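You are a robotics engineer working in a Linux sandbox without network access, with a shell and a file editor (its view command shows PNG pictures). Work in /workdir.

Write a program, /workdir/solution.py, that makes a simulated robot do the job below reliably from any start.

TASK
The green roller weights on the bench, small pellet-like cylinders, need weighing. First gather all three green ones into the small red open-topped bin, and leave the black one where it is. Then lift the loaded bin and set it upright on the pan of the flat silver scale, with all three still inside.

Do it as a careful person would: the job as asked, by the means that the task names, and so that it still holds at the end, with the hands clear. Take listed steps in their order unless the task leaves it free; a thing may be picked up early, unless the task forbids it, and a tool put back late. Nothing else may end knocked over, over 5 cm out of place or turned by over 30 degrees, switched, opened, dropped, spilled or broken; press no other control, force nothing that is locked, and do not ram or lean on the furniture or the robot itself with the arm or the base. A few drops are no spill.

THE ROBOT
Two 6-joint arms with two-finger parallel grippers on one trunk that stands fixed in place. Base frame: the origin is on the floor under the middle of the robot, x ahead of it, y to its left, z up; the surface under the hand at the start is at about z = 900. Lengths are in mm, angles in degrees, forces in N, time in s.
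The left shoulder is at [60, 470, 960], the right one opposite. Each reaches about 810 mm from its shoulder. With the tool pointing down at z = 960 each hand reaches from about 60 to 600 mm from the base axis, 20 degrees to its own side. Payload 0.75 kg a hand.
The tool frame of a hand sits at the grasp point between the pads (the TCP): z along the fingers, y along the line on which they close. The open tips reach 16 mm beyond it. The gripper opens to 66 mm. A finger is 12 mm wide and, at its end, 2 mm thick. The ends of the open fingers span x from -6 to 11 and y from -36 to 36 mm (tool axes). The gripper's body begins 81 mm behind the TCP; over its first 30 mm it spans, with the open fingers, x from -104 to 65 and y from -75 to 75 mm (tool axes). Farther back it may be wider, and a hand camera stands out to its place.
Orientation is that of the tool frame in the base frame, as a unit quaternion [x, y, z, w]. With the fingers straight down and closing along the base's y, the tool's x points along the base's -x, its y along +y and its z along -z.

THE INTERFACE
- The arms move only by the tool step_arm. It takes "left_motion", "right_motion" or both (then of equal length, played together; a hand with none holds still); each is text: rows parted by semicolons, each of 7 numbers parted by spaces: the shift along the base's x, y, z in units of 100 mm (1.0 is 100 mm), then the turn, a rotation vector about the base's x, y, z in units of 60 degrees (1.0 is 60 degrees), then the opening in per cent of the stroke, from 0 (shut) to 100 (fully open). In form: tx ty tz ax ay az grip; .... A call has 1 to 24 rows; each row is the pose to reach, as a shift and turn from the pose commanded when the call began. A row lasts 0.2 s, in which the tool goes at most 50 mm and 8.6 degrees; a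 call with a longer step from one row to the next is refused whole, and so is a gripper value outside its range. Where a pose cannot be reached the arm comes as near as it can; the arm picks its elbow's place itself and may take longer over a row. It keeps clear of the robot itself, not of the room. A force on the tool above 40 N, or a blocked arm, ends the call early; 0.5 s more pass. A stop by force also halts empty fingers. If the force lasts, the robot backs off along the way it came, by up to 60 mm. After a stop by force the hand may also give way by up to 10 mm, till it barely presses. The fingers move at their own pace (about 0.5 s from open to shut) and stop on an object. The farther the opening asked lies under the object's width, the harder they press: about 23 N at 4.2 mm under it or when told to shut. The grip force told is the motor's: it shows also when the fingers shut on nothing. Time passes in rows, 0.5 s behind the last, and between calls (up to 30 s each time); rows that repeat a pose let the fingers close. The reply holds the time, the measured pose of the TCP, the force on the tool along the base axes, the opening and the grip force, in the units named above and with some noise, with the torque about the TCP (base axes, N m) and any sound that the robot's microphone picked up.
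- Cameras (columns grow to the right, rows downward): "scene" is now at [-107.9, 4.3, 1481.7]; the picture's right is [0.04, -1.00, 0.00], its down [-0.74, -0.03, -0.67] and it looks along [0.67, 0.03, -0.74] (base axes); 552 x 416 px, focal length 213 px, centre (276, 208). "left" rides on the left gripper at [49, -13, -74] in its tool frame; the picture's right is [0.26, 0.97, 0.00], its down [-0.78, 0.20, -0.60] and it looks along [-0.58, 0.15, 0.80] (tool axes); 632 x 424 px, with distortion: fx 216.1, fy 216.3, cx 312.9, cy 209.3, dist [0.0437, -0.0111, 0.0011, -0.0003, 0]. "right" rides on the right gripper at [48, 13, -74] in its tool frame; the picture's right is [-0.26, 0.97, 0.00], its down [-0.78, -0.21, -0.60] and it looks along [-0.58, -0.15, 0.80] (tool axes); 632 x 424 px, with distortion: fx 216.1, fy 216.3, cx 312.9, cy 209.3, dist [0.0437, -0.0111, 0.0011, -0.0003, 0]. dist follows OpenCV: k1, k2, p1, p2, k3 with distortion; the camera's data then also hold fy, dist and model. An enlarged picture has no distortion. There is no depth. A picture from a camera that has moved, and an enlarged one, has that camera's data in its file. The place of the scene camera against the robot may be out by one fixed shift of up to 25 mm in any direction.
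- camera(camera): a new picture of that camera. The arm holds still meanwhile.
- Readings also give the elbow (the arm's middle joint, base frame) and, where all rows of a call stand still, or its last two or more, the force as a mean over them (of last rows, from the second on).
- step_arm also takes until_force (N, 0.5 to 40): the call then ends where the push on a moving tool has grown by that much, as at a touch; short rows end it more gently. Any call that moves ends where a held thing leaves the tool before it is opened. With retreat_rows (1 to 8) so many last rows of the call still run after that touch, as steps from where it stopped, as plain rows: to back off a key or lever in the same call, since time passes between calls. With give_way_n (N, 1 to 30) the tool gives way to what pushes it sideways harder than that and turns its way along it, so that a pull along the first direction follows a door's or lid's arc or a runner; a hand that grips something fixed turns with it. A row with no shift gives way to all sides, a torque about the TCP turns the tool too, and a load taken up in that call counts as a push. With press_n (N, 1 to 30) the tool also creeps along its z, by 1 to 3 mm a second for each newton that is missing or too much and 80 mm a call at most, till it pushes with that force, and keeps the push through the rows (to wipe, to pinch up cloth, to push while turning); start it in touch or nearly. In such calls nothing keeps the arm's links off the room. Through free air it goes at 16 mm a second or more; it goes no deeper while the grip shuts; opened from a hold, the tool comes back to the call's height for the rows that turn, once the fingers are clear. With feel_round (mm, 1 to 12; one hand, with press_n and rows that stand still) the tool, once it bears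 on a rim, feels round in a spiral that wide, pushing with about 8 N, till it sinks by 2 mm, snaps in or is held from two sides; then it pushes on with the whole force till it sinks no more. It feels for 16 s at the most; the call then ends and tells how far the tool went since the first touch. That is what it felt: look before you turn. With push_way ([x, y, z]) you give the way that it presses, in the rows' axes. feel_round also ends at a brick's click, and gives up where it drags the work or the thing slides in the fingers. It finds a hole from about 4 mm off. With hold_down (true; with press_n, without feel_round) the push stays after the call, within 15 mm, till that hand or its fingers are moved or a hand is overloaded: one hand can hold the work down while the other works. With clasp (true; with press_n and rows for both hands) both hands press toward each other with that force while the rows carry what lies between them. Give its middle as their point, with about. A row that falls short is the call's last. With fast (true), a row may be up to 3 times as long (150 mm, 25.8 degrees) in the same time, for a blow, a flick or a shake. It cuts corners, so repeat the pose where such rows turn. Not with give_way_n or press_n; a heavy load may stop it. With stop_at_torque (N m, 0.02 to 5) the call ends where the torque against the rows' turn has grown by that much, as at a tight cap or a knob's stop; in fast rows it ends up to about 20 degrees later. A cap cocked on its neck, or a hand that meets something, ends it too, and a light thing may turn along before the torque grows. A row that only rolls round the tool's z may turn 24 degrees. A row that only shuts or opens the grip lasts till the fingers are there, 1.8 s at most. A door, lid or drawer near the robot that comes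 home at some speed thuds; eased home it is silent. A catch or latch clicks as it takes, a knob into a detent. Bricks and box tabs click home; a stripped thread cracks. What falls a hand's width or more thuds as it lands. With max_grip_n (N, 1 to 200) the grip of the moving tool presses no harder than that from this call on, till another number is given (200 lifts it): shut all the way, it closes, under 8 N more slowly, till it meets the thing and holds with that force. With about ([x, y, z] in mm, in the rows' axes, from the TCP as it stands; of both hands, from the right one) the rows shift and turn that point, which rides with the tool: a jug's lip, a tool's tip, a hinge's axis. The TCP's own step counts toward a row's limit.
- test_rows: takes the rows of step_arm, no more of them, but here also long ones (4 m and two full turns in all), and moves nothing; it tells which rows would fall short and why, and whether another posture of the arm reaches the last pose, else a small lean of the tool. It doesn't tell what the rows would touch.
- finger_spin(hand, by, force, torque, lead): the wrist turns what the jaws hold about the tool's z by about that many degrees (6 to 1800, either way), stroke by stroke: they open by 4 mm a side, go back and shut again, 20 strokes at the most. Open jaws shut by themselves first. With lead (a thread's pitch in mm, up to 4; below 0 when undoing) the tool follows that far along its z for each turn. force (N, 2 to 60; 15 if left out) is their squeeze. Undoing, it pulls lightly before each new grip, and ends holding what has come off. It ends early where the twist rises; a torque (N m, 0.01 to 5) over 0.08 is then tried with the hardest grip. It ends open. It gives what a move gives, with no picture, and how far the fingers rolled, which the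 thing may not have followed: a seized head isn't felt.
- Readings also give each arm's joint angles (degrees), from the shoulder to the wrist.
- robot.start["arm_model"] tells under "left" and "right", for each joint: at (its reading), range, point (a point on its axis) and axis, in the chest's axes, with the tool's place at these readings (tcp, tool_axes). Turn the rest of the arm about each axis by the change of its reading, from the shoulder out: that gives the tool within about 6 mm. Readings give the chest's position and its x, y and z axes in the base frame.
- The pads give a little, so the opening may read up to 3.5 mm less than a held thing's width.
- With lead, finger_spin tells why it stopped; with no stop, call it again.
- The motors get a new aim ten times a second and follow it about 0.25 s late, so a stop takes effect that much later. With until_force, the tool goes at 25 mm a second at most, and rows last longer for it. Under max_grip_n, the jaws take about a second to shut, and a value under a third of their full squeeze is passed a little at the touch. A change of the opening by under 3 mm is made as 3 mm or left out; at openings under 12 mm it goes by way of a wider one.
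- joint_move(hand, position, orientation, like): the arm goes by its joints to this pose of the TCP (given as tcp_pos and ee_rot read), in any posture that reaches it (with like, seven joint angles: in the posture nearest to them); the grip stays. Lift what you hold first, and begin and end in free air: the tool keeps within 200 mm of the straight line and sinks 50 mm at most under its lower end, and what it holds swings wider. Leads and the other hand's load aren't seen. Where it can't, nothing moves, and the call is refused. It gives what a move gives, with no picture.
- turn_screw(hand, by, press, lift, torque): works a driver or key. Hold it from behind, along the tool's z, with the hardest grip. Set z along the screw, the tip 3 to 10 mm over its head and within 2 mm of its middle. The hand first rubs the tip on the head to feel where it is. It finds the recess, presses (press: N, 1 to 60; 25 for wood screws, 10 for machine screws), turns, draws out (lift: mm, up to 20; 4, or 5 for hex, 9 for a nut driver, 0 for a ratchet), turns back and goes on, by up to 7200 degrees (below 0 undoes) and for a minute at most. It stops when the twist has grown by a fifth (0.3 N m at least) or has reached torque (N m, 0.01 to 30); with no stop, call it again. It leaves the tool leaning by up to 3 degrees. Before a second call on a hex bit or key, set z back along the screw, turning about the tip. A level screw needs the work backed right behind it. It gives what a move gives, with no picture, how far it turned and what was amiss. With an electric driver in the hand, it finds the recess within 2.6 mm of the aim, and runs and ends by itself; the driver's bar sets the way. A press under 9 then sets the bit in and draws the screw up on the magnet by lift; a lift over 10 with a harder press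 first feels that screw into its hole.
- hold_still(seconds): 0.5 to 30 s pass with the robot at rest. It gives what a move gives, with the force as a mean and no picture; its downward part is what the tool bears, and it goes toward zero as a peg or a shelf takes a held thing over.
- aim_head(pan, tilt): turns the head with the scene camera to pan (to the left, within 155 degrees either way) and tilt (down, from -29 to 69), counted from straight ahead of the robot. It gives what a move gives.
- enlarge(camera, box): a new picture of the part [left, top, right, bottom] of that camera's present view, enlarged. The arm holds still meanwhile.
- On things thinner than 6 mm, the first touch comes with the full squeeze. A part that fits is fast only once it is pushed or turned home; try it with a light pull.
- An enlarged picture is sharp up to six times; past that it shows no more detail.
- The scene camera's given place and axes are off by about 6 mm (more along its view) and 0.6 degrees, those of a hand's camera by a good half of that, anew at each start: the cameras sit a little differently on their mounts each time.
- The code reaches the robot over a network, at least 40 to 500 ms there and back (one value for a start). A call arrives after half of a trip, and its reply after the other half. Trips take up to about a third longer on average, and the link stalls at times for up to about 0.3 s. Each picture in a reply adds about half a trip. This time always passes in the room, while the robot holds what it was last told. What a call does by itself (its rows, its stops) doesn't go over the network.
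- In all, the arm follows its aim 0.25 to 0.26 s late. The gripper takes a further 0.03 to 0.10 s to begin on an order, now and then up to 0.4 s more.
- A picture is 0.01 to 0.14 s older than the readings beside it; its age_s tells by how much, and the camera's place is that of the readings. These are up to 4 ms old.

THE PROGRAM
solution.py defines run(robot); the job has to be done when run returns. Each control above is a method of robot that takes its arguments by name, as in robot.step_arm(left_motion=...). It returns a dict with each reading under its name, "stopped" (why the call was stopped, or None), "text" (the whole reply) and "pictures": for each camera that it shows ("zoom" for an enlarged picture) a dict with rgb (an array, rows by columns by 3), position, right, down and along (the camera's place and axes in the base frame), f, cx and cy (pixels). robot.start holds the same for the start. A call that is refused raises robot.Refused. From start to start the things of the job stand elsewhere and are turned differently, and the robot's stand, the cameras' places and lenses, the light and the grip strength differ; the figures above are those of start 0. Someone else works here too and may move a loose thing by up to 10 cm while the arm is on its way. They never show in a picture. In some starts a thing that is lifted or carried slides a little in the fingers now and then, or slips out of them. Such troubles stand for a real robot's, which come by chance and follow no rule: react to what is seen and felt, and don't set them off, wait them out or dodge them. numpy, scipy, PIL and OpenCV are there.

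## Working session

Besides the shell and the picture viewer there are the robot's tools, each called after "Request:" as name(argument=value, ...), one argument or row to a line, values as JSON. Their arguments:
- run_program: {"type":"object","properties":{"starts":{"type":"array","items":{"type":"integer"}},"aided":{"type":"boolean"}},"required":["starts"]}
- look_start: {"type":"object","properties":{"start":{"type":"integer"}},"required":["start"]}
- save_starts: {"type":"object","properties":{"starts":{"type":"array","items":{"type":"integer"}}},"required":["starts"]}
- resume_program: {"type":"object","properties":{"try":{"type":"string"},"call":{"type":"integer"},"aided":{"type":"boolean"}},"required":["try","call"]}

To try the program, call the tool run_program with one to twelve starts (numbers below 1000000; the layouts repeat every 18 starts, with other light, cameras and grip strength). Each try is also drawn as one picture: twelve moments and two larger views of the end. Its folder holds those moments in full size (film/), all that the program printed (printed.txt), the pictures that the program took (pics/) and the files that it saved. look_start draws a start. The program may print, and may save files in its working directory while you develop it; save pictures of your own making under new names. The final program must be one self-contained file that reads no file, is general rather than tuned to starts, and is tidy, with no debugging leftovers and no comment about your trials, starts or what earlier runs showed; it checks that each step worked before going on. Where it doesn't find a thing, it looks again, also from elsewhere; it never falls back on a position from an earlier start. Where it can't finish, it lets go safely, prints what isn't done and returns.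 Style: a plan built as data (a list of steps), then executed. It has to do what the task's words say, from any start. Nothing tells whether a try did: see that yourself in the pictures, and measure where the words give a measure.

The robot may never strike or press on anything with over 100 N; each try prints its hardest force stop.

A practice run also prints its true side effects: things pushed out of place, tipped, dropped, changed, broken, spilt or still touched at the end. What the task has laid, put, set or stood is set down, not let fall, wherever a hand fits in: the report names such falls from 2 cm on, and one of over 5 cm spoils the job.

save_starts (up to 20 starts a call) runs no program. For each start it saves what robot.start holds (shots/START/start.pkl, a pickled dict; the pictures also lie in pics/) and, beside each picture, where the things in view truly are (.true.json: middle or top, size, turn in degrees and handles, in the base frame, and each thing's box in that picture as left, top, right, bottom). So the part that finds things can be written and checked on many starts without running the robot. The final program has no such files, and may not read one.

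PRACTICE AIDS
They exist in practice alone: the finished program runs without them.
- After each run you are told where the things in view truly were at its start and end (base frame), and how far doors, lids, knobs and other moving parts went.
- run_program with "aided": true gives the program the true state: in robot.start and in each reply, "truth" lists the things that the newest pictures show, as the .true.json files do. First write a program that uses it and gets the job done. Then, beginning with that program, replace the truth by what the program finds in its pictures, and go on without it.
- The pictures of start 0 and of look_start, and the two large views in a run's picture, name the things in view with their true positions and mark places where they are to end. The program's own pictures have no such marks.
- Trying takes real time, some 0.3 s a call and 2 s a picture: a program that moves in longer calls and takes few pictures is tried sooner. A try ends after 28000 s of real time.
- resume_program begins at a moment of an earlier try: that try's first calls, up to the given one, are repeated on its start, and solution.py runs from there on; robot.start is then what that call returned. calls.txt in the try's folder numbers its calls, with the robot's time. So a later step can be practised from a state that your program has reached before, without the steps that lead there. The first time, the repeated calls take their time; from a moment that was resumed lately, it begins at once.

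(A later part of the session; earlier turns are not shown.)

```bash
cd /workdir; cat src/b_vision.py src/c_find.py
```

```text
# ---------------------------------------------------------------- pictures

class View:
    """An undistorted picture with its camera and with its pixels sorted by colour."""

    def __init__(self, picture, camera):
        self.camera = camera
        self.focal = np.array([picture["f"], picture.get("fy", picture["f"])], float)
        self.centre = np.array([picture["cx"], picture["cy"]], float)
        self.rgb = np.asarray(picture["rgb"], np.float32)[..., :3]
        if picture.get("dist") is not None:
            lens = np.array([[self.focal[0], 0, self.centre[0]], [0, self.focal[1], self.centre[1]], [0, 0, 1]])
            maps = cv2.initUndistortRectifyMap(lens, np.asarray(picture["dist"], float), None, lens,
                                               self.rgb.shape[1::-1], cv2.CV_32FC1)
            self.rgb = cv2.remap(self.rgb, *maps, cv2.INTER_LINEAR)
        self.size = self.rgb.shape[:2]
        self.hidden = ndimage.binary_dilation(self.rgb.max(axis=2) == 0, iterations=2)
        self._sort_colours()

    def _sort_colours(self):
        """Hues count from the bench top's hue, which takes out the camera's colour cast."""
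        smooth = cv2.GaussianBlur(self.rgb, (0, 0), 0.8) + 4
        warm, cool = np.log(smooth[..., 0] / smooth[..., 1]), np.log(smooth[..., 2] / smooth[..., 1])
        top = (abs(warm + 0.27) < 0.2) & (abs(cool - 0.05) < 0.17) & (smooth[..., 1] > 60)
        if top.sum() < 1500:
            neutral = (-0.24, 0.03, 105.0)
        else:
            neutral = [np.median(layer[top]) for layer in (warm, cool, smooth[..., 1])]
        warm, cool = warm - neutral[0], cool - neutral[1]
        self.light = smooth.max(axis=2) / neutral[2]
        self.red = (warm > 0.95) & (self.light > 0.2)
        self.green = (cool < -0.25) & (warm < 0.12) & (self.light > 0.2)
        self.brass = (cool < -0.5) & (warm > 0.2) & (warm < 0.85)
        self.bench = (abs(cool - 0.03) < 0.17) & (warm < 0.15) & (warm > -0.55) & (self.light > 0.25)
        self.silver = (abs(warm - 0.33) < 0.17) & (abs(cool + 0.17) < 0.17) & (self.light > 0.45)

    def project(self, points):
        own = self.camera.to_own(points)
        return own[..., :2] / np.maximum(own[..., 2:], 1.0) * self.focal + self.centre

    def on_level(self, pixel, z):
        """Where the ray through a pixel comes down to height z; None if it does not."""
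        ray = self.camera.axes @ np.r_[(np.asarray(pixel) - self.centre) / self.focal, 1]
        if ray[2] > -0.15 or z >= self.camera.place[2]:
            return None
        return self.camera.place + ray * (z - self.camera.place[2]) / ray[2]

    def in_front(self, points):
        return self.camera.to_own(points)[..., 2] > 8

    def sample(self, mask, pixels):
        """The mask at these pixels, False off the picture."""
        column, row = np.moveaxis(np.rint(pixels).astype(int), -1, 0)
        inside = (row >= 0) & (row < self.size[0]) & (column >= 0) & (column < self.size[1])
        return inside & mask[row * inside, column * inside]

    def shows(self, points):
        return self.in_front(points) & self.sample(~self.hidden, self.project(points))

    def draw(self, shape, pose):
        canvas = np.zeros(self.size, np.uint8)
        for part in shape:
            points = pose.to_base(part)
            points = points[self.in_front(points)]
            if len(points) > 2:
                cv2.fillConvexPoly(canvas, cv2.convexHull(np.rint(self.project(points) * 8).astype(np.int32)), 1, shift=3)
        return canvas > 0

    def hide(self, shape, pose, margin):
        self.hidden |= grown(self.draw(shape, pose), margin)

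    def outline(self, shape, pose):
        """Own-frame points on the shape's silhouette, with their outward normals in the picture."""
        points = np.concatenate(shape)
        points = points[self.in_front(pose.to_base(points))]
        if len(points) < 3:
            return np.zeros((0, 3)), np.zeros((0, 2))
        pixels = self.project(pose.to_base(points))
        hull = cv2.convexHull(pixels.astype(np.float32), returnPoints=False)[:, 0]
        middle = pixels[hull].mean(axis=0)
        found, normals = [np.zeros((0, 3))], [np.zeros((0, 2))]
        for i, j in zip(hull, np.roll(hull, 1)):
            is_edge = any(all(abs(part - points[k]).sum(axis=1).min() < 1e-6 for k in (i, j)) for part in shape)
            run = pixels[j] - pixels[i]
            length = np.linalg.norm(run)
            if is_edge and length > 0.5:
                count = int(min(length / 4, 60)) + 1
                normal = np.array([-run[1], run[0]]) / length
                found.append(points[i] + np.outer((np.arange(count) + 0.5) / count, points[j] - points[i]))
                normals.append(np.tile(normal * np.sign(normal @ (pixels[i] - middle)), (count, 1)))
        return np.concatenate(found), np.concatenate(normals)

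    def edges(self, pixels, normals, inside, outside, span):
        """For each pixel, how far along its normal `inside` gives way to `outside`; NaN where it does not."""
        half = 6
        steps = np.arange(-2 * span - half, 2 * span + half + 1) / 2
        probes = pixels[:, None] + steps[None, :, None] * normals[:, None]
        within, beyond = self.sample(inside, probes), self.sample(outside, probes)
        crossing = within[:, half:-half] & ~within[:, half + 1:1 - half] & beyond[:, 2 * half:]
        index = np.where(crossing, abs(steps[half:-half]), np.inf).argmin(axis=1)
        across = np.take_along_axis(probes, (index[:, None] + np.arange(2 * half + 1))[..., None], axis=1)
        colours = cv2.remap(self.rgb, across.astype(np.float32), None, cv2.INTER_LINEAR)
        contrast = colours[:, 0] - colours[:, -1]
        share = np.einsum("nkc,nc->nk", colours - colours[:, -1:], contrast) / (np.sum(contrast ** 2, axis=1) + 1)[:, None]
        offsets = steps[index] + (np.clip(share, 0, 1).sum(axis=1) - 0.5) / 2
        return np.where(crossing.any(axis=1), offsets, np.nan)

    def fit(self, shapes, pose, inside, outside, freedom, spans):
        """Pull the shapes' silhouettes onto the colour border. `freedom` is the doubt in the pose's six values."""
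        freedom, change = np.asarray(freedom, float), np.zeros(6)
        for span in spans:
            current = pose.nudged(change * freedom)
            points, normals = (np.concatenate(a) for a in zip(*(self.outline(shape, current) for shape in shapes)))
            if len(points) < 6:
                break
            pixels = self.project(current.to_base(points))
            offsets = self.edges(pixels, normals, inside, outside, span)
            good = np.isfinite(offsets)
            if good.sum() < 6:
                break
            points, normals = points[good], normals[good]
            wanted = np.sum(pixels[good] * normals, axis=1) + offsets[good]
            slack = max(0.7, span / 5)

            def misfit(values):
                drawn = self.project(pose.nudged(values * freedom).to_base(points))
                gaps = (np.sum(drawn * normals, axis=1) - wanted) / slack
                return np.r_[np.sign(gaps) * np.sqrt(np.log1p(gaps ** 2)), values]
            change = least_squares(misfit, change, max_nfev=15).x
        return pose.nudged(change * freedom)


def grown(mask, margin):
    disc = cv2.getStructuringElement(cv2.MORPH_ELLIPSE, (2 * margin + 1, 2 * margin + 1))
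    return cv2.dilate(mask.astype(np.uint8), disc) > 0


def blobs(mask, least):
    """Connected parts of a mask with at least so many pixels, the largest first."""
    _, labels, stats, _ = cv2.connectedComponentsWithStats(mask.astype(np.uint8))
    areas = stats[1:, cv2.CC_STAT_AREA]
    return [labels == i + 1 for i in np.argsort(-areas) if areas[i] >= least]


def centroid(mask):
    moments = cv2.moments(mask.astype(np.uint8))
    return np.array([moments["m10"], moments["m01"]]) / max(moments["m00"], 1)


def camera_of(picture):
    axes = Rotation.from_matrix(np.c_[picture["right"], picture["down"], picture["along"]]).as_matrix()
    return Pose(np.array(picture["position"], float), axes)


# ---------------------------------------------------------------- finding things

def bin_match(view, pose):
    """From 0 to 1: how well a bin at this pose explains the red and the background round it."""
    drawn = view.draw(BIN, pose) & ~view.hidden
    red = view.red & ~view.hidden
    _, labels = cv2.connectedComponents(red.astype(np.uint8))
    joined = np.isin(labels, np.unique(labels[drawn & red]))
    hits = np.sum(drawn & red)
    return hits / (np.sum(joined) + np.sum(drawn & ~red) - np.sum(drawn & (view.green | view.brass)) + 300)


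def fit_bin(view, pose, freedom, spans=(24, 12, 6, 3)):
    return view.fit([BIN], pose, view.red & ~view.hidden, (view.bench | view.silver) & ~view.hidden, freedom, spans)


def search_bin(view, level, in_range):
    """The pose and match of the best bin among the red patches, whatever its place and turn."""
    red = view.red & ~view.hidden
    patches = [(b, view.on_level(centroid(b), level + BIN_HEIGHT / 2)) for b in blobs(red, 300)]
    patches = [(b, spot) for b, spot in patches if spot is not None and in_range(spot)][:4]
    rough = []
    for _, spot in patches:
        middle = centroid(np.any([b for b, other in patches if apart(spot, other) < 90], axis=0))
        wanted = view.on_level(middle, spot[2])
        for yaw in range(0, 90, 10):
            pose = Pose(wanted - UP * BIN_HEIGHT / 2, yawed(yaw))
            for _ in range(3):
                drawn = view.draw(BIN, pose) & ~view.hidden
                got = view.on_level(centroid(drawn), spot[2]) if drawn.any() else None
                pose = pose if got is None else pose.shifted(wanted - got)
            rough.append((bin_match(view, pose), pose))
    if not rough:
        return None, 0.0
    best = max(rough, key=lambda r: r[0])[1]
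    fits = [fit_bin(view, Pose(best.place, best.axes @ yawed(quarter)), [20, 20, 10, 1.5, 1.5, 10])
            for quarter in (0, 90, 180, 270)]
    return max(((pose, bin_match(view, pose)) for pose in fits), key=lambda r: r[1])


def top_view(view, mask, xs, ys, z):
    """The mask as seen from above on the level z, with x along the rows and y along the columns."""
    points = np.stack(np.meshgrid(xs, ys, [z], indexing="ij"), axis=-1)[:, :, 0]
    return view.sample(mask & ~view.hidden, view.project(points)) & view.in_front(points)


def search_scale(view, level, xs, ys):
    """The pose and match of the best silver slab with bench top round it; its x runs away from its display."""
    top = level + SCALE_HEIGHT
    silver, bench = (top_view(view, mask, xs, ys, top).astype(np.float32) for mask in (view.silver, view.bench))
    ticks = np.arange(-40, 41) * (xs[1] - xs[0])
    cells = np.stack(np.meshgrid(ticks, ticks, [0], indexing="ij"), axis=-1)[:, :, 0]
    best, pose = -np.inf, None
    for yaw in range(-90, 90, 5):
        beyond = np.max(abs(cells @ yawed(yaw))[..., :2] - [SCALE_HALF_LENGTH, SCALE_HALF_WIDTH], axis=-1)
        slab, border = (beyond < 0).astype(np.float32), ((beyond > 0) & (beyond < 20)).astype(np.float32)
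        score = (cv2.filter2D(silver - 3 * bench, -1, slab / slab.sum(), borderType=cv2.BORDER_CONSTANT)
                 + cv2.filter2D(bench - silver, -1, border / border.sum(), borderType=cv2.BORDER_CONSTANT)) / 2
        if score.max() > best:
            i, j = np.unravel_index(score.argmax(), score.shape)
            best, pose = score.max(), Pose(np.array([xs[i], ys[j], top]), yawed(yaw))
    pose = fit_scale(view, pose)
    patch = grid(np.linspace(-8, 8, 5), np.linspace(-25, 25, 15), 0) + [DISPLAY_OFFSET, 0, 0]
    ways = [Pose(pose.place, pose.axes @ yawed(half)) for half in (0, 180)]
    return max(ways, key=lambda way: view.sample(~view.silver & ~view.red, view.project(way.to_base(patch))).sum()), best


def fit_scale(view, pose):
    return view.fit([SCALE], pose, ~view.bench & ~view.red & ~view.hidden, view.bench & ~view.hidden,
                    [8, 8, 0, 0, 0, 4], (10, 5, 3))


def roller_postures(spot, floor):
    """A roller standing, and lying in various directions, on the floor at this spot."""
    lying = [Pose(np.r_[spot[:2], floor + ROLLER_RADIUS], yawed(yaw) @ turn([0, 90, 0])) for yaw in range(0, 180, 15)]
    return [Pose(np.r_[spot[:2], floor + ROLLER_LENGTH / 2])] + lying


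def is_lying(roller):
    return roller.lean > 45


def best_roller(view, patch, taken, floor_at):
    """The roller pose that best explains a green patch, and its match."""
    spot = view.on_level(centroid(patch), floor_at(None) + ROLLER_LENGTH / 2)
    floor = floor_at(spot)
    spot = view.on_level(centroid(patch), floor + ROLLER_LENGTH / 2)
    unknown, core = view.hidden | taken, ~(view.green | view.bench | view.red | view.silver)
    body_votes = np.select([unknown, view.green, view.red, core], [0, 1, -0.3, -0.3], -1).astype(np.float32)
    bush_votes = np.select([unknown, view.brass, view.red, core], [0, 2, -0.3, 1], -1).astype(np.float32)
    postures = roller_postures(spot, floor)
    area = view.draw(ROLLER, postures[0]).sum()
    radius = int(1.8 * ROLLER_RADIUS * view.focal[0] / view.camera.to_own(spot)[2]) + 3
    x, y, width, height = cv2.boundingRect(patch.astype(np.uint8))
    left, top = max(x - 2 * radius, 0), max(y - 2 * radius, 0)
    window = np.s_[top:y + height + 2 * radius, left:x + width + 2 * radius]
    near = grown(patch[window], radius // 2)
    best = (-np.inf, None)
    for pose in postures:
        end = np.sign(pose.to_own(view.camera.place)[2]) * ROLLER_LENGTH / 2
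        stencil = np.zeros((2 * radius + 1, 2 * radius + 1), np.uint8)
        for value, part in ((1, ROLLER[0]), (2, circle(BUSH_RADIUS, end))):
            pixels = view.project(pose.to_base(part)) - view.project(pose.place) + radius
            cv2.fillConvexPoly(stencil, cv2.convexHull(np.rint(pixels * 8).astype(np.int32)), value, shift=3)
        score = sum(cv2.filter2D(votes[window], -1, (stencil == value).astype(np.float32), borderType=cv2.BORDER_CONSTANT)
                    for value, votes in ((1, body_votes), (2, bush_votes))) / max(area, np.count_nonzero(stencil))
        score = np.where(near, score - 0.08 * is_lying(pose), -np.inf)
        row, column = np.unravel_index(score.argmax(), score.shape)
        place = view.on_level((column + left, row + top), pose.place[2])
        if score.max() > best[0] and place is not None:
            best = (score.max(), Pose(place, pose.axes))
    return best[1], best[0]


def find_green_rollers(view, floor_at, in_range):
    """(pose, match) of each green roller. `floor_at` tells the height of what bears a thing at a spot."""
    found, taken = [], np.zeros(view.size, bool)
    for patch in blobs(ndimage.binary_opening(view.green & ~view.hidden), 20):
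        spot = view.on_level(centroid(patch), floor_at(None) + SCALE_HEIGHT + ROLLER_LENGTH / 2)
        if spot is None or not in_range(spot):
            continue
        area = np.pi * (ROLLER_RADIUS * view.focal[0] / view.camera.to_own(spot)[2]) ** 2
        round_it = grown(patch, 6) & ~grown(patch, 3) & ~view.hidden
        plain = view.bench | view.red | view.silver | view.green | view.brass | (view.light < 0.4)
        if patch.sum() > 6 * area or np.sum(round_it & plain) < 0.6 * round_it.sum():
            continue
        for _ in range(ROLLERS_WANTED):
            rest = blobs(ndimage.binary_opening(patch & ~taken), 0.1 * area)
            if not rest:
                break
            pose, match = best_roller(view, rest[0], taken, floor_at)
            if match < 0.15 or any(np.linalg.norm(pose.place - other.place) < 15 for other, _ in found):
                break
            found.append((pose, match))
            taken |= grown(view.draw(ROLLER, pose), 2)
    return found


def find_other_rollers(view, level, in_range):
    """Poses of rollers that are not green, known by their brass bush in a dark body."""
    found = []
    for bush in blobs(ndimage.binary_closing(view.brass & ~view.hidden, iterations=2), 12):
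        x, y, width, height = cv2.boundingRect(bush.astype(np.uint8))
        top = view.on_level((x + (width - 1) / 2, y + (height - 1) / 2), level + ROLLER_LENGTH)
        if top is None or not in_range(top):
            continue
        size = max(width, height) * view.camera.to_own(top)[2] / view.focal[0]
        body = view.project(top + circle(9.5, 0))
        dark = view.sample((view.light < 0.85) & ~view.green & ~view.red & ~view.hidden, body)
        round_it = view.sample(view.bench | view.hidden, view.project(top + circle(30, -9)))
        if 8 < size < 22 and dark.mean() > 0.7 and round_it.mean() > 0.4:
            found.append(Pose(top - UP * ROLLER_LENGTH / 2))
    return found


def fit_roller(view, pose, freedom):
    """Refine a roller's place by its silhouette, whose size tells the distance."""
    body = ndimage.binary_fill_holes(view.green | view.brass) & ~view.hidden
    spin = 10 if is_lying(pose) else 0
    return view.fit([ROLLER], pose, body, (view.bench | view.silver) & ~view.hidden, [*freedom, 0, 0, spin], (8, 4, 2))


def fit_fingertips(view, tool, opening):
    """The tool's pose as the picture shows it, or None if the fingertips do not stand out."""
    tips = [[part] for part in finger_shape(opening, 30)]
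    dark = (view.light < 0.55) & ~view.red
    pose = view.fit(tips, tool, dark, ~dark, [4, 4, 4, 0, 0, 0], (26, 14, 7, 3))
    for tip in tips:
        points, normals = view.outline(tip, pose)
        real = points[:, 2] > TIP_Z - 29.9
        offsets = view.edges(view.project(pose.to_base(points[real])), normals[real], dark, ~dark, 3)
        if np.mean(abs(offsets) < 1.2) < 0.6:
            return None
    return pose
```

```bash
cd /workdir; cat src/d_robot.py
```

```text
# ---------------------------------------------------------------- the robot

BODY_BLOCKS = [(-24, 24, 78, -74), (16, 68, 30, -66), (-106, -10, 26, -80)]  # tool frame: x from, x to, half y, front z
ROW_SHIFT, ROW_TURN, ROWS_PER_CALL = 40.0, 8.0, 22
TRAVEL_HEIGHT = 105.0  # of the grasp point over the bench
MOST_TWIST = 115.0  # of the hand against the way its arm points


class Link:
    """The robot's controls, with the latest readings at hand."""

    def __init__(self, robot):
        self.robot, self.readings = robot, dict(robot.start)

    def call(self, control, **arguments):
        try:
            reply = getattr(self.robot, control)(**arguments)
        except self.robot.Refused as refusal:
            raise Setback(f"{control} was refused: {refusal}") from refusal
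        self.readings.update(reply)
        return reply


class Arm:
    """One arm. The hand's true turn and its camera's true seat are learnt from pictures."""

    def __init__(self, link, side):
        self.link, self.side = link, side
        start = link.robot.start
        model = start["arm_model"][side]
        shoulder, elbow, wrist = (np.array(model["point"][i], float) for i in (1, 3, 5))
        self.shoulder = shoulder + start["chest position"]
        self.reach = np.linalg.norm(elbow - shoulder) + np.linalg.norm(wrist - elbow) - 14
        self.hand_length = np.linalg.norm(model["tcp"] - wrist)
        self.read = self._read_pose()
        self.given_seat = self.read.inverse() @ camera_of(start["pictures"][side])
        self.seat, self.seat_known = self.given_seat, False
        self.skew = np.zeros(3)  # true turn against the read one, in axes that swing with the arm
        self.opening = STROKE
        self.load = None
        self.parked = False

    def _read_pose(self):
        readings = self.link.readings
        return Pose(np.array(readings[f"{self.side}_tcp_pos"], float),
                    Rotation.from_quat(readings[f"{self.side}_ee_rot"]).as_matrix())

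    @property
    def width(self):
        return float(self.link.readings[f"{self.side}_grip_width"])

    @property
    def pose(self):
        return Pose(self.read.place, self._skew_at(self.read.place) @ self.read.axes)

    def _skew_at(self, place):
        return turn(yawed(self.bearing(place)) @ self.skew)

    def bearing(self, place):
        return heading(place - self.shoulder)

    def strain(self, places, axes):
        """How awkward these tool poses are, by stretch and twist; infinite out of reach."""
        way = places - self.hand_length * axes[..., 2] - self.shoulder
        stretch = np.linalg.norm(way, axis=-1)
        twist = abs(wrapped(np.degrees(np.arctan2(-axes[..., 0, 1], axes[..., 1, 1]) - np.arctan2(way[..., 1], way[..., 0]))))
        cost = 0.06 * np.maximum(stretch - self.reach + 30, 0) + 0.015 * twist
        return np.where((stretch <= self.reach) & (twist <= MOST_TWIST), cost, np.inf)

    def within_reach(self, pose):
        """The pose, with the fingers swung outward as far as it takes to reach it."""
        sideways = yawed(self.bearing(pose.place))[:, 1]
        for swing in range(0, 40, 2):
            axes = turn(-swing * sideways) @ pose.axes
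            if np.linalg.norm(pose.place - self.hand_length * axes[:, 2] - self.shoulder) <= self.reach:
                break
        return Pose(pose.place, axes)

    def _play(self, poses, base):
        grip = 100 * self.opening / STROKE
        rows = [[*(p.place - base.place) / 100, *turn_vector(p.axes @ base.axes.T) / 60, grip] for p in poses]
        text = ";".join(" ".join(f"{value:.4f}" for value in row) for row in rows)
        reply = self.link.call("step_arm", **{f"{self.side}_motion": text})
        self.read = self._read_pose()
        if reply.get("stopped"):
            raise Setback(f"the {self.side} arm was stopped: {reply['stopped']}")

    def _angles(self, pose):
        """Yaw, bank and pitch, wrapped so that going between two poses never winds the wrist through its stop."""
        yaw, bank, pitch = Rotation.from_matrix(pose.axes).as_euler("ZXY", degrees=True)
        bearing = self.bearing(pose.place)
        return np.array([bearing + wrapped(yaw - bearing), bank, pitch % 360])

    def move(self, goal, pace=ROW_SHIFT):
        """Go smoothly by the way that is left from the present reading to the goal."""
        start = self.read
        end = Pose(goal.place, self._skew_at(goal.place).T @ goal.axes)
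        first, last = self._angles(start), self._angles(end)
        count = int(1.5 * max(np.linalg.norm(end.place - start.place) / pace, abs(last - first).sum() / ROW_TURN)) + 1
        shares = np.arange(count + 1) / count
        path = [Pose(start.place + share * (end.place - start.place),
                     Rotation.from_euler("ZXY", first + share * (last - first), degrees=True).as_matrix())
                for share in shares ** 2 * (3 - 2 * shares)]
        self.parked = False
        for begin in range(0, count, ROWS_PER_CALL):
            poses = path[begin + 1:begin + 1 + ROWS_PER_CALL]
            self._play(poses + (poses[-1:] * 2 if begin + ROWS_PER_CALL >= count else []), path[begin])

    def rise_to(self, goal, pace=25.0):
        """Go up to the goal; joint friction holds back a part of the first try."""
        for _ in range(4):
            self.move(goal, pace)
            if self.pose.place[2] > goal.place[2] - 6:
                return

    def sink_to(self, goal, tolerance=1.5):
        """Go down to the goal in small steps; returns how far above it the hand stays."""
        for _ in range(3):
            self.move(goal, 8.0)
            if self.pose.place[2] < goal.place[2] + tolerance:
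                break
        return self.pose.place[2] - goal.place[2]

    def travel(self, goal):
        self.move(self.within_reach(goal))
        if np.linalg.norm(self.pose.place - goal.place) > 40:
            raise Setback(f"the {self.side} hand did not get where it was sent")

    def set_fingers(self, opening):
        self.opening = opening
        self._play([self.read] * 2, self.read)

    def park(self, level):
        """Wait high up in front of the own shoulder, out of the scene camera's view of the work."""
        if not self.parked:
            self.opening = STROKE
            place = np.array([self.shoulder[0] + 220, 0.8 * self.shoulder[1], level + 240])
            self.travel(Pose(place, tool_axes(self.bearing(place), 0)))
            self.parked = True

    def look(self):
        """A picture of the hand's camera, with the fingers and a held roller masked out."""
        picture = self.link.call("camera", camera=self.side)["pictures"][self.side]
        self.read = camera_of(picture) @ self.given_seat.inverse()
        view = View(picture, self.pose @ self.seat)
        if not self.seat_known and self.width > 40:
            shown = fit_fingertips(view, self.pose, self.width)
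            if shown is not None:
                self.seat, self.seat_known = shown.inverse() @ view.camera, True
                view.camera = self.pose @ self.seat
        view.hide(finger_shape(self.width, 80), self.pose, 4 if self.seat_known else 16)
        if self.load is not None and self.load.shape is ROLLER:
            view.hide(ROLLER, self.pose @ self.load.hold, 10)
        return view

    def level_by(self, view, thing):
        """Learn the hand's true turn from a thing that stands level; returns that thing's corrected pose."""
        fix = np.degrees(np.cross(thing.axes[:, 2], UP))
        before = self.pose
        self.skew = self.skew + yawed(-self.bearing(before.place)) @ fix
        correction = self.pose @ before.inverse()
        view.camera = correction @ view.camera
        return levelled(correction @ thing)

    def shape(self):
        """Generous convex parts round the forearm and the hand, in the tool frame."""
        corners = np.array(list(itertools.product((-1, 1), repeat=3)), float)
        elbow, wrist = self.pose.to_own(self.link.readings[f"{self.side}_elbow"]), -self.hand_length * UP
        blocks = [np.array(list(itertools.product((x0, x1), (-half, half), (z, z - 60))), float)
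                  for x0, x1, half, z in BODY_BLOCKS]
        links = [np.r_[a + 40 * corners, wrist + 40 * corners] for a in (elbow, -110 * UP)]
        return finger_shape(self.width, 90) + blocks + links


def levelled(pose, z=None):
    return Pose(np.r_[pose.place[:2], pose.place[2] if z is None else z], yawed(heading(pose.axes[:, 0])))


class Head:
    """The scene camera. `shift` is what it takes to bring its pictures into line with the hands."""

    def __init__(self, link):
        self.link, self.shift, self.pan, self.wide = link, np.zeros(3), None, None

    def aim(self, pan):
        if pan != self.pan:
            self.link.call("aim_head", pan=pan, tilt=45)
            picture = self.link.call("camera", camera="scene")["pictures"]["scene"]
            self.pan, self.wide = pan, View(picture, camera_of(picture))

    def zoom(self, spot, half_width):
        """An enlarged picture that reaches this far to each side of a spot."""
        height, width = self.wide.size
        spot = spot - self.shift
        half = min(half_width * self.wide.focal[0] / self.wide.camera.to_own(spot)[2], width / 2) * np.array([1, height / width])
        middle = np.clip(self.wide.project(spot), half, [width, height] - half)
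        box = [int(round(value)) for value in (*(middle - half), *(middle + half))]
        picture = self.link.call("enlarge", camera="scene", box=box)["pictures"]["zoom"]
        return View(picture, camera_of(picture).shifted(self.shift))
```

```bash
cd /workdir; cat src/e_plan.py; cat dev/t_plan.py; cat layouts.py
```

```text
# ---------------------------------------------------------------- the bench and what fits on it

MAP_CELL = 4.0
MAP_XS, MAP_YS = np.arange(180, 860, MAP_CELL), np.arange(-640, 640, MAP_CELL)
RELEASE_OPENING, WALL_OPENING = 31.0, 30.0
BIN_LIFT = 42.0


@dataclass(frozen=True, eq=False)
class Load:
    """What a hand holds: its shape, its pose in the tool frame, and where it was taken from."""
    shape: list
    hold: Pose
    origin: Pose


@dataclass(frozen=True, eq=False)
class Layout:
    """Where things stand. `stowed` counts in the bin's frame; `room` is the distance to the nearest thing or edge."""
    level: float
    bin: Pose
    scale: Pose
    loose: tuple = ()
    stowed: tuple = ()
    others: tuple = ()
    room: np.ndarray = None

    def shifted(self, shift):
        return replace(self, level=self.level + shift[2], bin=self.bin.shifted(shift), scale=self.scale.shifted(shift),
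                       loose=tuple(r.shifted(shift) for r in self.loose),
                       others=tuple(r.shifted(shift) for r in self.others))

    @property
    def pan(self):
        return self.scale @ Pose(np.array([PAN_OFFSET, 0, 0]))

    def in_bin(self, spot):
        return bool(np.all(abs(self.bin.to_own(spot)[:2]) < [BIN_HALF_WIDTH, BIN_HALF_DEPTH]))

    def on_scale(self, spot):
        return bool(np.all(abs(self.scale.to_own(spot)[:2]) < [SCALE_HALF_LENGTH, SCALE_HALF_WIDTH]))

    def floor_at(self, spot):
        if spot is None:
            return self.level
        if self.in_bin(spot):
            return self.bin.place[2] + BIN_WALL
        return self.scale.place[2] if self.on_scale(spot) else self.level

    def room_at(self, spots):
        cells = [(spots[..., 0] - MAP_XS[0]) / MAP_CELL, (spots[..., 1] - MAP_YS[0]) / MAP_CELL]
        return ndimage.map_coordinates(self.room, cells, order=1)

    def obstacles(self, near, radius):
        """Points on everything that stands within the radius of a spot."""
        rollers = self.loose + self.others + tuple(self.bin @ r for r in self.stowed)
        points = np.concatenate([self.bin.to_base(BIN_POINTS), self.scale.to_base(SCALE_POINTS)]
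                                + [r.to_base(ROLLER_POINTS) for r in rollers])
        return np.r_[points[apart(points, near) < radius], [near - 1000 * UP]]


def bin_points():
    """Points along the middle of the bin's walls: on the rim and at two lower heights."""
    x, y = BIN_HALF_WIDTH - BIN_WALL / 2, BIN_HALF_DEPTH - BIN_WALL / 2
    side = [(np.clip(a, -y, y), z) for a, z in BIN_SIDE if z > 0]
    rim = [(-x, a, z) for a, z in side] + [(x, a, z) for a, z in side[::-1]] + [(-x, *side[0])]
    rings = [[(-x, -y, z), (x, -y, z), (x, y, z), (-x, y, z), (-x, -y, z)] for z in (10, 24)]
    return np.concatenate([along_path(rim, 4)] + [along_path(ring, 7) for ring in rings])


BIN_POINTS = bin_points()
SCALE_POINTS = grid(np.linspace(-1, 1, 28) * SCALE_HALF_LENGTH, np.linspace(-1, 1, 22) * SCALE_HALF_WIDTH, 0)
ROLLER_POINTS = np.concatenate([circle(ROLLER_RADIUS, z, 12) for z in (-ROLLER_LENGTH / 2, 0, ROLLER_LENGTH / 2)])


def hand_gap(points, opening, held=None):
    """The least distance from points (tool frame, last but one axis) to the hand and its way in along its z."""
    x, y, z = np.moveaxis(points, -1, 0)
    behind, outward = TIP_Z - z, abs(y) - opening / 2
    flare = np.clip(behind, 0, FINGER_LENGTH)
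    gap = np.maximum.reduce([-behind, x - face(FINGER_NEAR, flare), face(FINGER_FAR, flare) - x,
                             -outward, 0.92 * (outward - face(FINGER_OUTER, flare))])
    for x0, x1, half, front in BODY_BLOCKS:
        gap = np.minimum(gap, np.maximum.reduce([x0 - x, x - x1, abs(y) - half, z - front]))
    if held is not None:
        gap = np.minimum(gap, np.sqrt((x - held[0]) ** 2 + y ** 2 + np.maximum(z - held[2], 0) ** 2) - ROLLER_RADIUS - 0.5)
    return gap.min(axis=-1) - BIN_WALL / 2


def roller_grip(roller, axes):
    """The tool pose with these axes whose pads take the roller a little above its middle."""
    return Pose(roller.place + 2 * UP - axes @ [3.5, 0, 10], axes)


def grip_gap(layout, grip, opening):
    return hand_gap(grip.to_own(layout.obstacles(grip.place, 150)), opening)


def plan_pick(arm, layout, roller, liked_tilt):
    """(merit, tool axes, opening) of the best grip on a roller; the layout must not hold that roller."""
    bearing = arm.bearing(roller.place)
    if is_lying(roller):
        yaws = [heading(roller.axes[:, 2]) + quarter for quarter in (0, 90, 180, 270)]
    else:
        yaws = bearing + np.arange(-105, 106, 15)
    points = layout.obstacles(roller.place, 150)
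    if layout.on_scale(roller.place):
        points = points[abs(points[:, 2] - layout.scale.place[2]) > 0.01]
    best = (-np.inf, None, None)
    for yaw, tilt, opening in itertools.product(yaws, range(-20, 36, 5), (46.0, 37.0)):
        grip = roller_grip(roller, tool_axes(yaw, tilt))
        strain = max(arm.strain(pose.place, pose.axes) for pose in (grip, grip.backed_off(45)))
        if np.isfinite(strain):
            gap = hand_gap(grip.to_own(points), opening)
            merit = (min(gap, 10) + min(gap - 3, 0) - strain - 0.06 * abs(tilt - liked_tilt)
                     - 0.25 * max(tilt - 25, -tilt, 0) - 0.15 * (46 - opening))
            if merit > best[0]:
                best = (merit, grip.axes, opening)
    return best


def settings(arm, hold, spots, yaws, points):
    """For spots on a floor: the merit and tool pose of the best way to set the held roller down on each."""
    merits = np.full(len(spots), -np.inf)
    places, turns = np.zeros((len(spots), 3)), np.zeros((len(spots), 3, 3))
    for yaw, tilt in itertools.product(yaws, range(-10, 41, 5)):
        axes = tool_axes(yaw, tilt)
        lean = Pose(np.zeros(3), axes @ hold.axes).lean
        askew = min(lean, 90 - lean)
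        if askew > 22:
            continue
        height = ROLLER_LENGTH / 2 * np.cos(np.radians(lean)) + ROLLER_RADIUS * np.sin(np.radians(lean))
        tools = spots + height * UP - axes @ hold.place
        strain = np.maximum(arm.strain(tools, axes), arm.strain(tools - 45 * axes[:, 2], axes))
        reachable = np.flatnonzero(np.isfinite(strain))
        own = (points @ axes).astype(np.float32)[None] - (tools[reachable] @ axes).astype(np.float32)[:, None]
        merit = np.minimum(hand_gap(own, RELEASE_OPENING, hold.place), 8) - strain[reachable] - 0.08 * askew
        better = reachable[merit > merits[reachable]]
        merits[reachable] = np.maximum(merits[reachable], merit)
        places[better], turns[better] = tools[better], axes
    return merits, [Pose(place, axes) for place, axes in zip(places, turns)]


def plan_slot(arm, layout, hold):
    """(merit, tool pose) for setting the held roller into the bin so that room stays for those to come."""
    spots = layout.bin.to_base(grid(np.arange(-32, 33, 4), np.arange(-34, 35, 4), BIN_WALL))
    bearing, square = arm.bearing(layout.bin.place), heading(layout.bin.axes[:, 0])
    yaws = [yaw for yaw in square + np.arange(0, 360, 15) if abs(wrapped(yaw - bearing)) < 100]
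    points = np.concatenate([layout.bin.to_base(BIN_POINTS)] + [(layout.bin @ r).to_base(ROLLER_POINTS) for r in layout.stowed])
    merits, tools = settings(arm, hold, spots, yaws, points)
    order = np.argsort(-merits)[:170]
    spaced = apart(spots[order, None], spots[None, order]) >= 2 * ROLLER_RADIUS + 5
    sets = np.arange(len(order))[:, None]
    for _ in range(ROLLERS_WANTED - len(layout.stowed) - 1):
        rows, added = np.nonzero(spaced[sets].all(axis=1) & (np.arange(len(order)) > sets[:, -1:]))
        if len(rows):
            sets = np.c_[sets[rows], added]
    values = merits[order[sets]]
    worth = values.min(axis=1) + 0.2 * values.mean(axis=1)
    chosen = order[sets[worth.argmax()]]
    first = max(chosen, key=lambda i: apart(spots[i], arm.shoulder))
    if not np.isfinite(merits[first]):
        first = order[0]
    return merits[first], tools[first]


def usual_hold(tilt):
    roller = Pose(np.zeros(3))
    return roller_grip(roller, tool_axes(0, tilt)).inverse() @ roller


def plan_roller_relay(giver, taker, layout, roller, hold):
    """The tool pose with which the giver leaves a roller on open bench within the taker's reach, or None."""
    spots = grid(MAP_XS[::3], MAP_YS[::3], layout.level)
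    room = layout.room_at(spots)
    far = np.maximum(apart(spots, giver.shoulder) - 20, apart(spots, taker.shoulder))
    cost = np.where(room > 36, np.maximum(far, 570) + 0.1 * apart(spots, roller.place) - 1.5 * np.minimum(room, 70), np.inf)
    best = (0.0, None)
    for i in np.argsort(cost)[:60:3]:
        if np.isfinite(cost[i]):
            yaws = giver.bearing(spots[i]) + np.arange(-60, 61, 20)
            merits, tools = settings(giver, hold, spots[i:i + 1], yaws, layout.obstacles(spots[i], 150))
            merit = min(merits[0], plan_pick(taker, layout, Pose(spots[i] + ROLLER_LENGTH / 2 * UP), 15)[0])
            if merit > best[0] + 0.5:
                best = (merit, tools[0])
    return best[1]


def wall_grips():
    """Tool poses in the bin's frame that pinch one of its three high walls, and the cost of each."""
    x, y = BIN_HALF_WIDTH - BIN_WALL / 2, BIN_HALF_DEPTH - BIN_WALL / 2
    grips, costs = [], []
    for (middle, along), way, offset, tilt in itertools.product(
            (((0, y), 0), ((-x, 4), 90), ((x, 4), 90)), (0, 180), (-10, 0, 10), range(0, 46, 5)):
        axes = tool_axes(along + way, tilt)
        pad = np.r_[middle, BIN_HEIGHT - 15] + yawed(along + way)[:, 0] * offset
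        grip = Pose(pad - axes @ [3.5, 0, 7], axes)
        if hand_gap(grip.to_own(BIN_POINTS), WALL_OPENING) > 4:
            grips.append(grip)
            costs.append(0.04 * tilt + 0.1 * max(tilt - 30, 0) + 0.1 * abs(offset))
    return grips, np.array(costs)


def grip_strains(arm, bins, grips):
    """The arm's strain for each bin pose (rows) and grip (columns), both standing and lifted."""
    bin_places, bin_axes = np.array([b.place for b in bins]), np.array([b.axes for b in bins])
    axes = bin_axes[:, None] @ np.array([g.axes for g in grips])[None]
    places = bin_places[:, None] + np.einsum("bij,gj->bgi", bin_axes, np.array([g.place for g in grips]))
    return np.maximum(arm.strain(places, axes), arm.strain(places + BIN_LIFT * UP, axes))


def pan_poses(layout):
    """Bin poses on the middle of the pan, and the cost of each for not being square with the scale."""
    yaws = np.arange(0, 360, 10)
    return [layout.pan @ Pose(np.zeros(3), yawed(yaw)) for yaw in yaws], 0.06 * abs(wrapped(yaws, 90))


def open_poses(layout):
    """Bin poses on open bench."""
    spots = grid(MAP_XS[::3], MAP_YS[::3], layout.level)
    spots = spots[(layout.room_at(spots) > BIN_HALF_WIDTH + 14) & (apart(spots, layout.bin.place) < 260)]
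    footprint = BIN_POINTS[BIN_POINTS[:, 2] == 10]
    poses = []
    for yaw in range(0, 360, 15):
        clear = layout.room_at(spots[:, None] + footprint @ yawed(yaw).T).min(axis=1, initial=np.inf) > 16
        poses += [Pose(spot, yawed(yaw)) for spot in spots[clear]]
    return poses


def carry_costs(arm, start, goals, grips, own_costs):
    """The cost of carrying the bin from its start to each goal (rows) with each grip (columns)."""
    turning = np.array([abs(wrapped(heading(goal.axes[:, 0]) - heading(start.axes[:, 0]))) for goal in goals])
    return grip_strains(arm, [start], grips) + grip_strains(arm, goals, grips) + own_costs + 0.008 * turning[:, None]


def plan_carry(arms, layout):
    """(arm, grip, goal) for the bin: onto the pan (goal None), or else to where the other arm can take it on."""
    grips, own_costs = wall_grips()
    pans, pan_costs = pan_poses(layout)
    options = []
    for arm in arms:
        costs = carry_costs(arm, layout.bin, pans, grips, own_costs) + pan_costs[:, None]
        options.append((costs.min(), arm, grips[costs.min(axis=0).argmin()], None))
    stops = open_poses(layout) if not any(np.isfinite(option[0]) for option in options) else []
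    for giver, taker in itertools.permutations(arms) if stops else ():
        first = carry_costs(giver, layout.bin, stops, grips, own_costs)
        on_pan = (grip_strains(taker, pans, grips) + pan_costs[:, None]).min(axis=0)
        totals = first.min(axis=1) + 2 * (grip_strains(taker, stops, grips) + own_costs + on_pan).min(axis=1)
        i = totals.argmin()
        options.append((totals[i], giver, grips[first[i].argmin()], stops[i]))
    cost, *choice = min(options, key=lambda option: option[0])
    return choice if np.isfinite(cost) else None


def viewpoint(arm, spot, level, twist=0.0):
    """A tool pose from which the hand's camera sees a spot clear of the fingers, as steeply as reach allows."""
    for tilt in range(0, 46, 5):
        axes = tool_axes(arm.bearing(spot) + twist, tilt)
        pose = Pose(spot - axes @ [12, 0, 135], axes)
        pose = pose.backed_off(max(0.0, level + TRAVEL_HEIGHT + 15 - pose.place[2]) / np.cos(np.radians(tilt)))
        if np.isfinite(arm.strain(pose.place, axes)):
            return pose
    inward = -yawed(arm.bearing(spot))[:, 0]
    nearer = (pose.shifted(inward * distance) for distance in range(10, 150, 10))
    return next((p for p in nearer if np.isfinite(arm.strain(p.place, p.axes))), None)


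def standoff(arm, pose, level):
    """The pose drawn back along its fingers up to travel height."""
    return arm.within_reach(pose.backed_off(max(0.0, level + TRAVEL_HEIGHT - pose.place[2]) / -pose.axes[2, 2]))
import sys,pickle,time; sys.path.insert(0,'.')
exec(''.join(open(f'src/{n}.py').read() for n in('a_head','b_vision','c_find','d_robot','e_plan')))
import layouts
np.set_printoptions(precision=0,suppress=True)
class Rb: pass
def tl(ax): return round(180-Rotation.from_matrix(ax).as_euler('ZXY',degrees=True)[2]%360)
def tw(a,p): return round(wrapped(a._angles(p)[0]-a.bearing(p.place)))
for s in map(int,sys.argv[1:]) if sys.argv[1:] else range(18):
    rb=Rb(); rb.start=pickle.load(open(f'shots/{s}/start.pkl','rb')); link=Link(rb); arms=[Arm(link,'left'),Arm(link,'right')]
    L=layouts.layout(s); P=lambda t:Pose(np.array(t['centre']))
    lay=Layout(900.,Pose(np.r_[L['bin']['centre'][:2],900],yawed(L['bin']['yaw'])),Pose(np.r_[L['scale']['centre'][:2],918]),tuple(P(g) for g in L['greens']),(),(P(L['black']),))
    G=grid(MAP_XS,MAP_YS,900); sx=lay.scale.place[0]
    free=(G[:,0]>sx-130)&(G[:,0]<sx+200)&~np.all(abs(lay.scale.to_own(G)[:,:2])<[110,85],1)&(apart(G,lay.others[0].place)>12)
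    room=lambda f:ndimage.distance_transform_edt(f.reshape(len(MAP_XS),-1))*4
    f2=free&~np.all(abs(lay.bin.to_own(G)[:,:2])<[52,54],1)
    for g in lay.loose: f2&=apart(G,g.place)>12
    lay=replace(lay,room=room(f2)); t=time.time(); o=f'{s}:'
    sl=[plan_slot(a,lay,usual_hold(15)) for a in arms]; k=int(sl[1][0]>sl[0][0]); a=arms[k]; o+=' %s(%.1f/%.1f)'%(a.side[0],sl[0][0],sl[1][0])
    for g in lay.loose:
        l2=replace(lay,loose=tuple(x for x in lay.loose if x is not g))
        m,ax,op=plan_pick(a,l2,g,15); o+=' p%.1f'%m+(f'/{tl(ax)}' if ax is not None else '')
        if m<2:
            m2,ax,op=plan_pick(arms[1-k],l2,g,20); r=plan_roller_relay(arms[1-k],a,l2,g,usual_hold(tl(ax))); o+='[%.1f %s]'%(m2,r and r.place[:2])
    l2=lay
    for i in range(3):
        m,tool=plan_slot(a,l2,usual_hold(15)); r=lay.bin.inverse()@tool@usual_hold(15); o+=' s%.1f%s/%d/%d'%(m,r.place[:2],tl(tool.axes),tw(a,tool)); l2=replace(l2,stowed=l2.stowed+(Pose(r.place),))
    c=plan_carry(arms,replace(lay,room=room(free)))
    o+=' | '+('None' if c is None else f'{c[0].side[0]} {c[1].place[:2]} t{tl(c[1].axes)} tw{tw(c[0],lay.bin@c[1])} {c[2] and c[2].place[:2]}')
    print(o,'%.0fs'%(time.time()-t))
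import json,numpy as np
def layout(s):
    T={}
    for c in ['scene','left','right']:
        for t in json.load(open(f'/workdir/shots/{s}/pics/000_{c}.true.json'))['things']:
            T[(t['name'],tuple(t.get('centre',t.get('top'))))]=t
    g=lambda n:[t for k,t in sorted(T.items()) if k[0]==n]
    return dict(bin=g('parts bin')[0],pan=g('parts scale pan')[0],scale=g('parts scale')[0],greens=g('sixteen gram roller weight'),black=g('worn roller weight')[0])
if __name__=='__main__':
    for s in range(18):
        L=layout(s)
        d=lambda p:'%d/%d'%(np.hypot(p[0]-60,p[1]-470),np.hypot(p[0]-60,p[1]+470))
        print(s,'pan',d(L['pan']['top']),'bin',d(L['bin']['centre']),'rollers',[d(g['centre']) for g in L['greens']])
```

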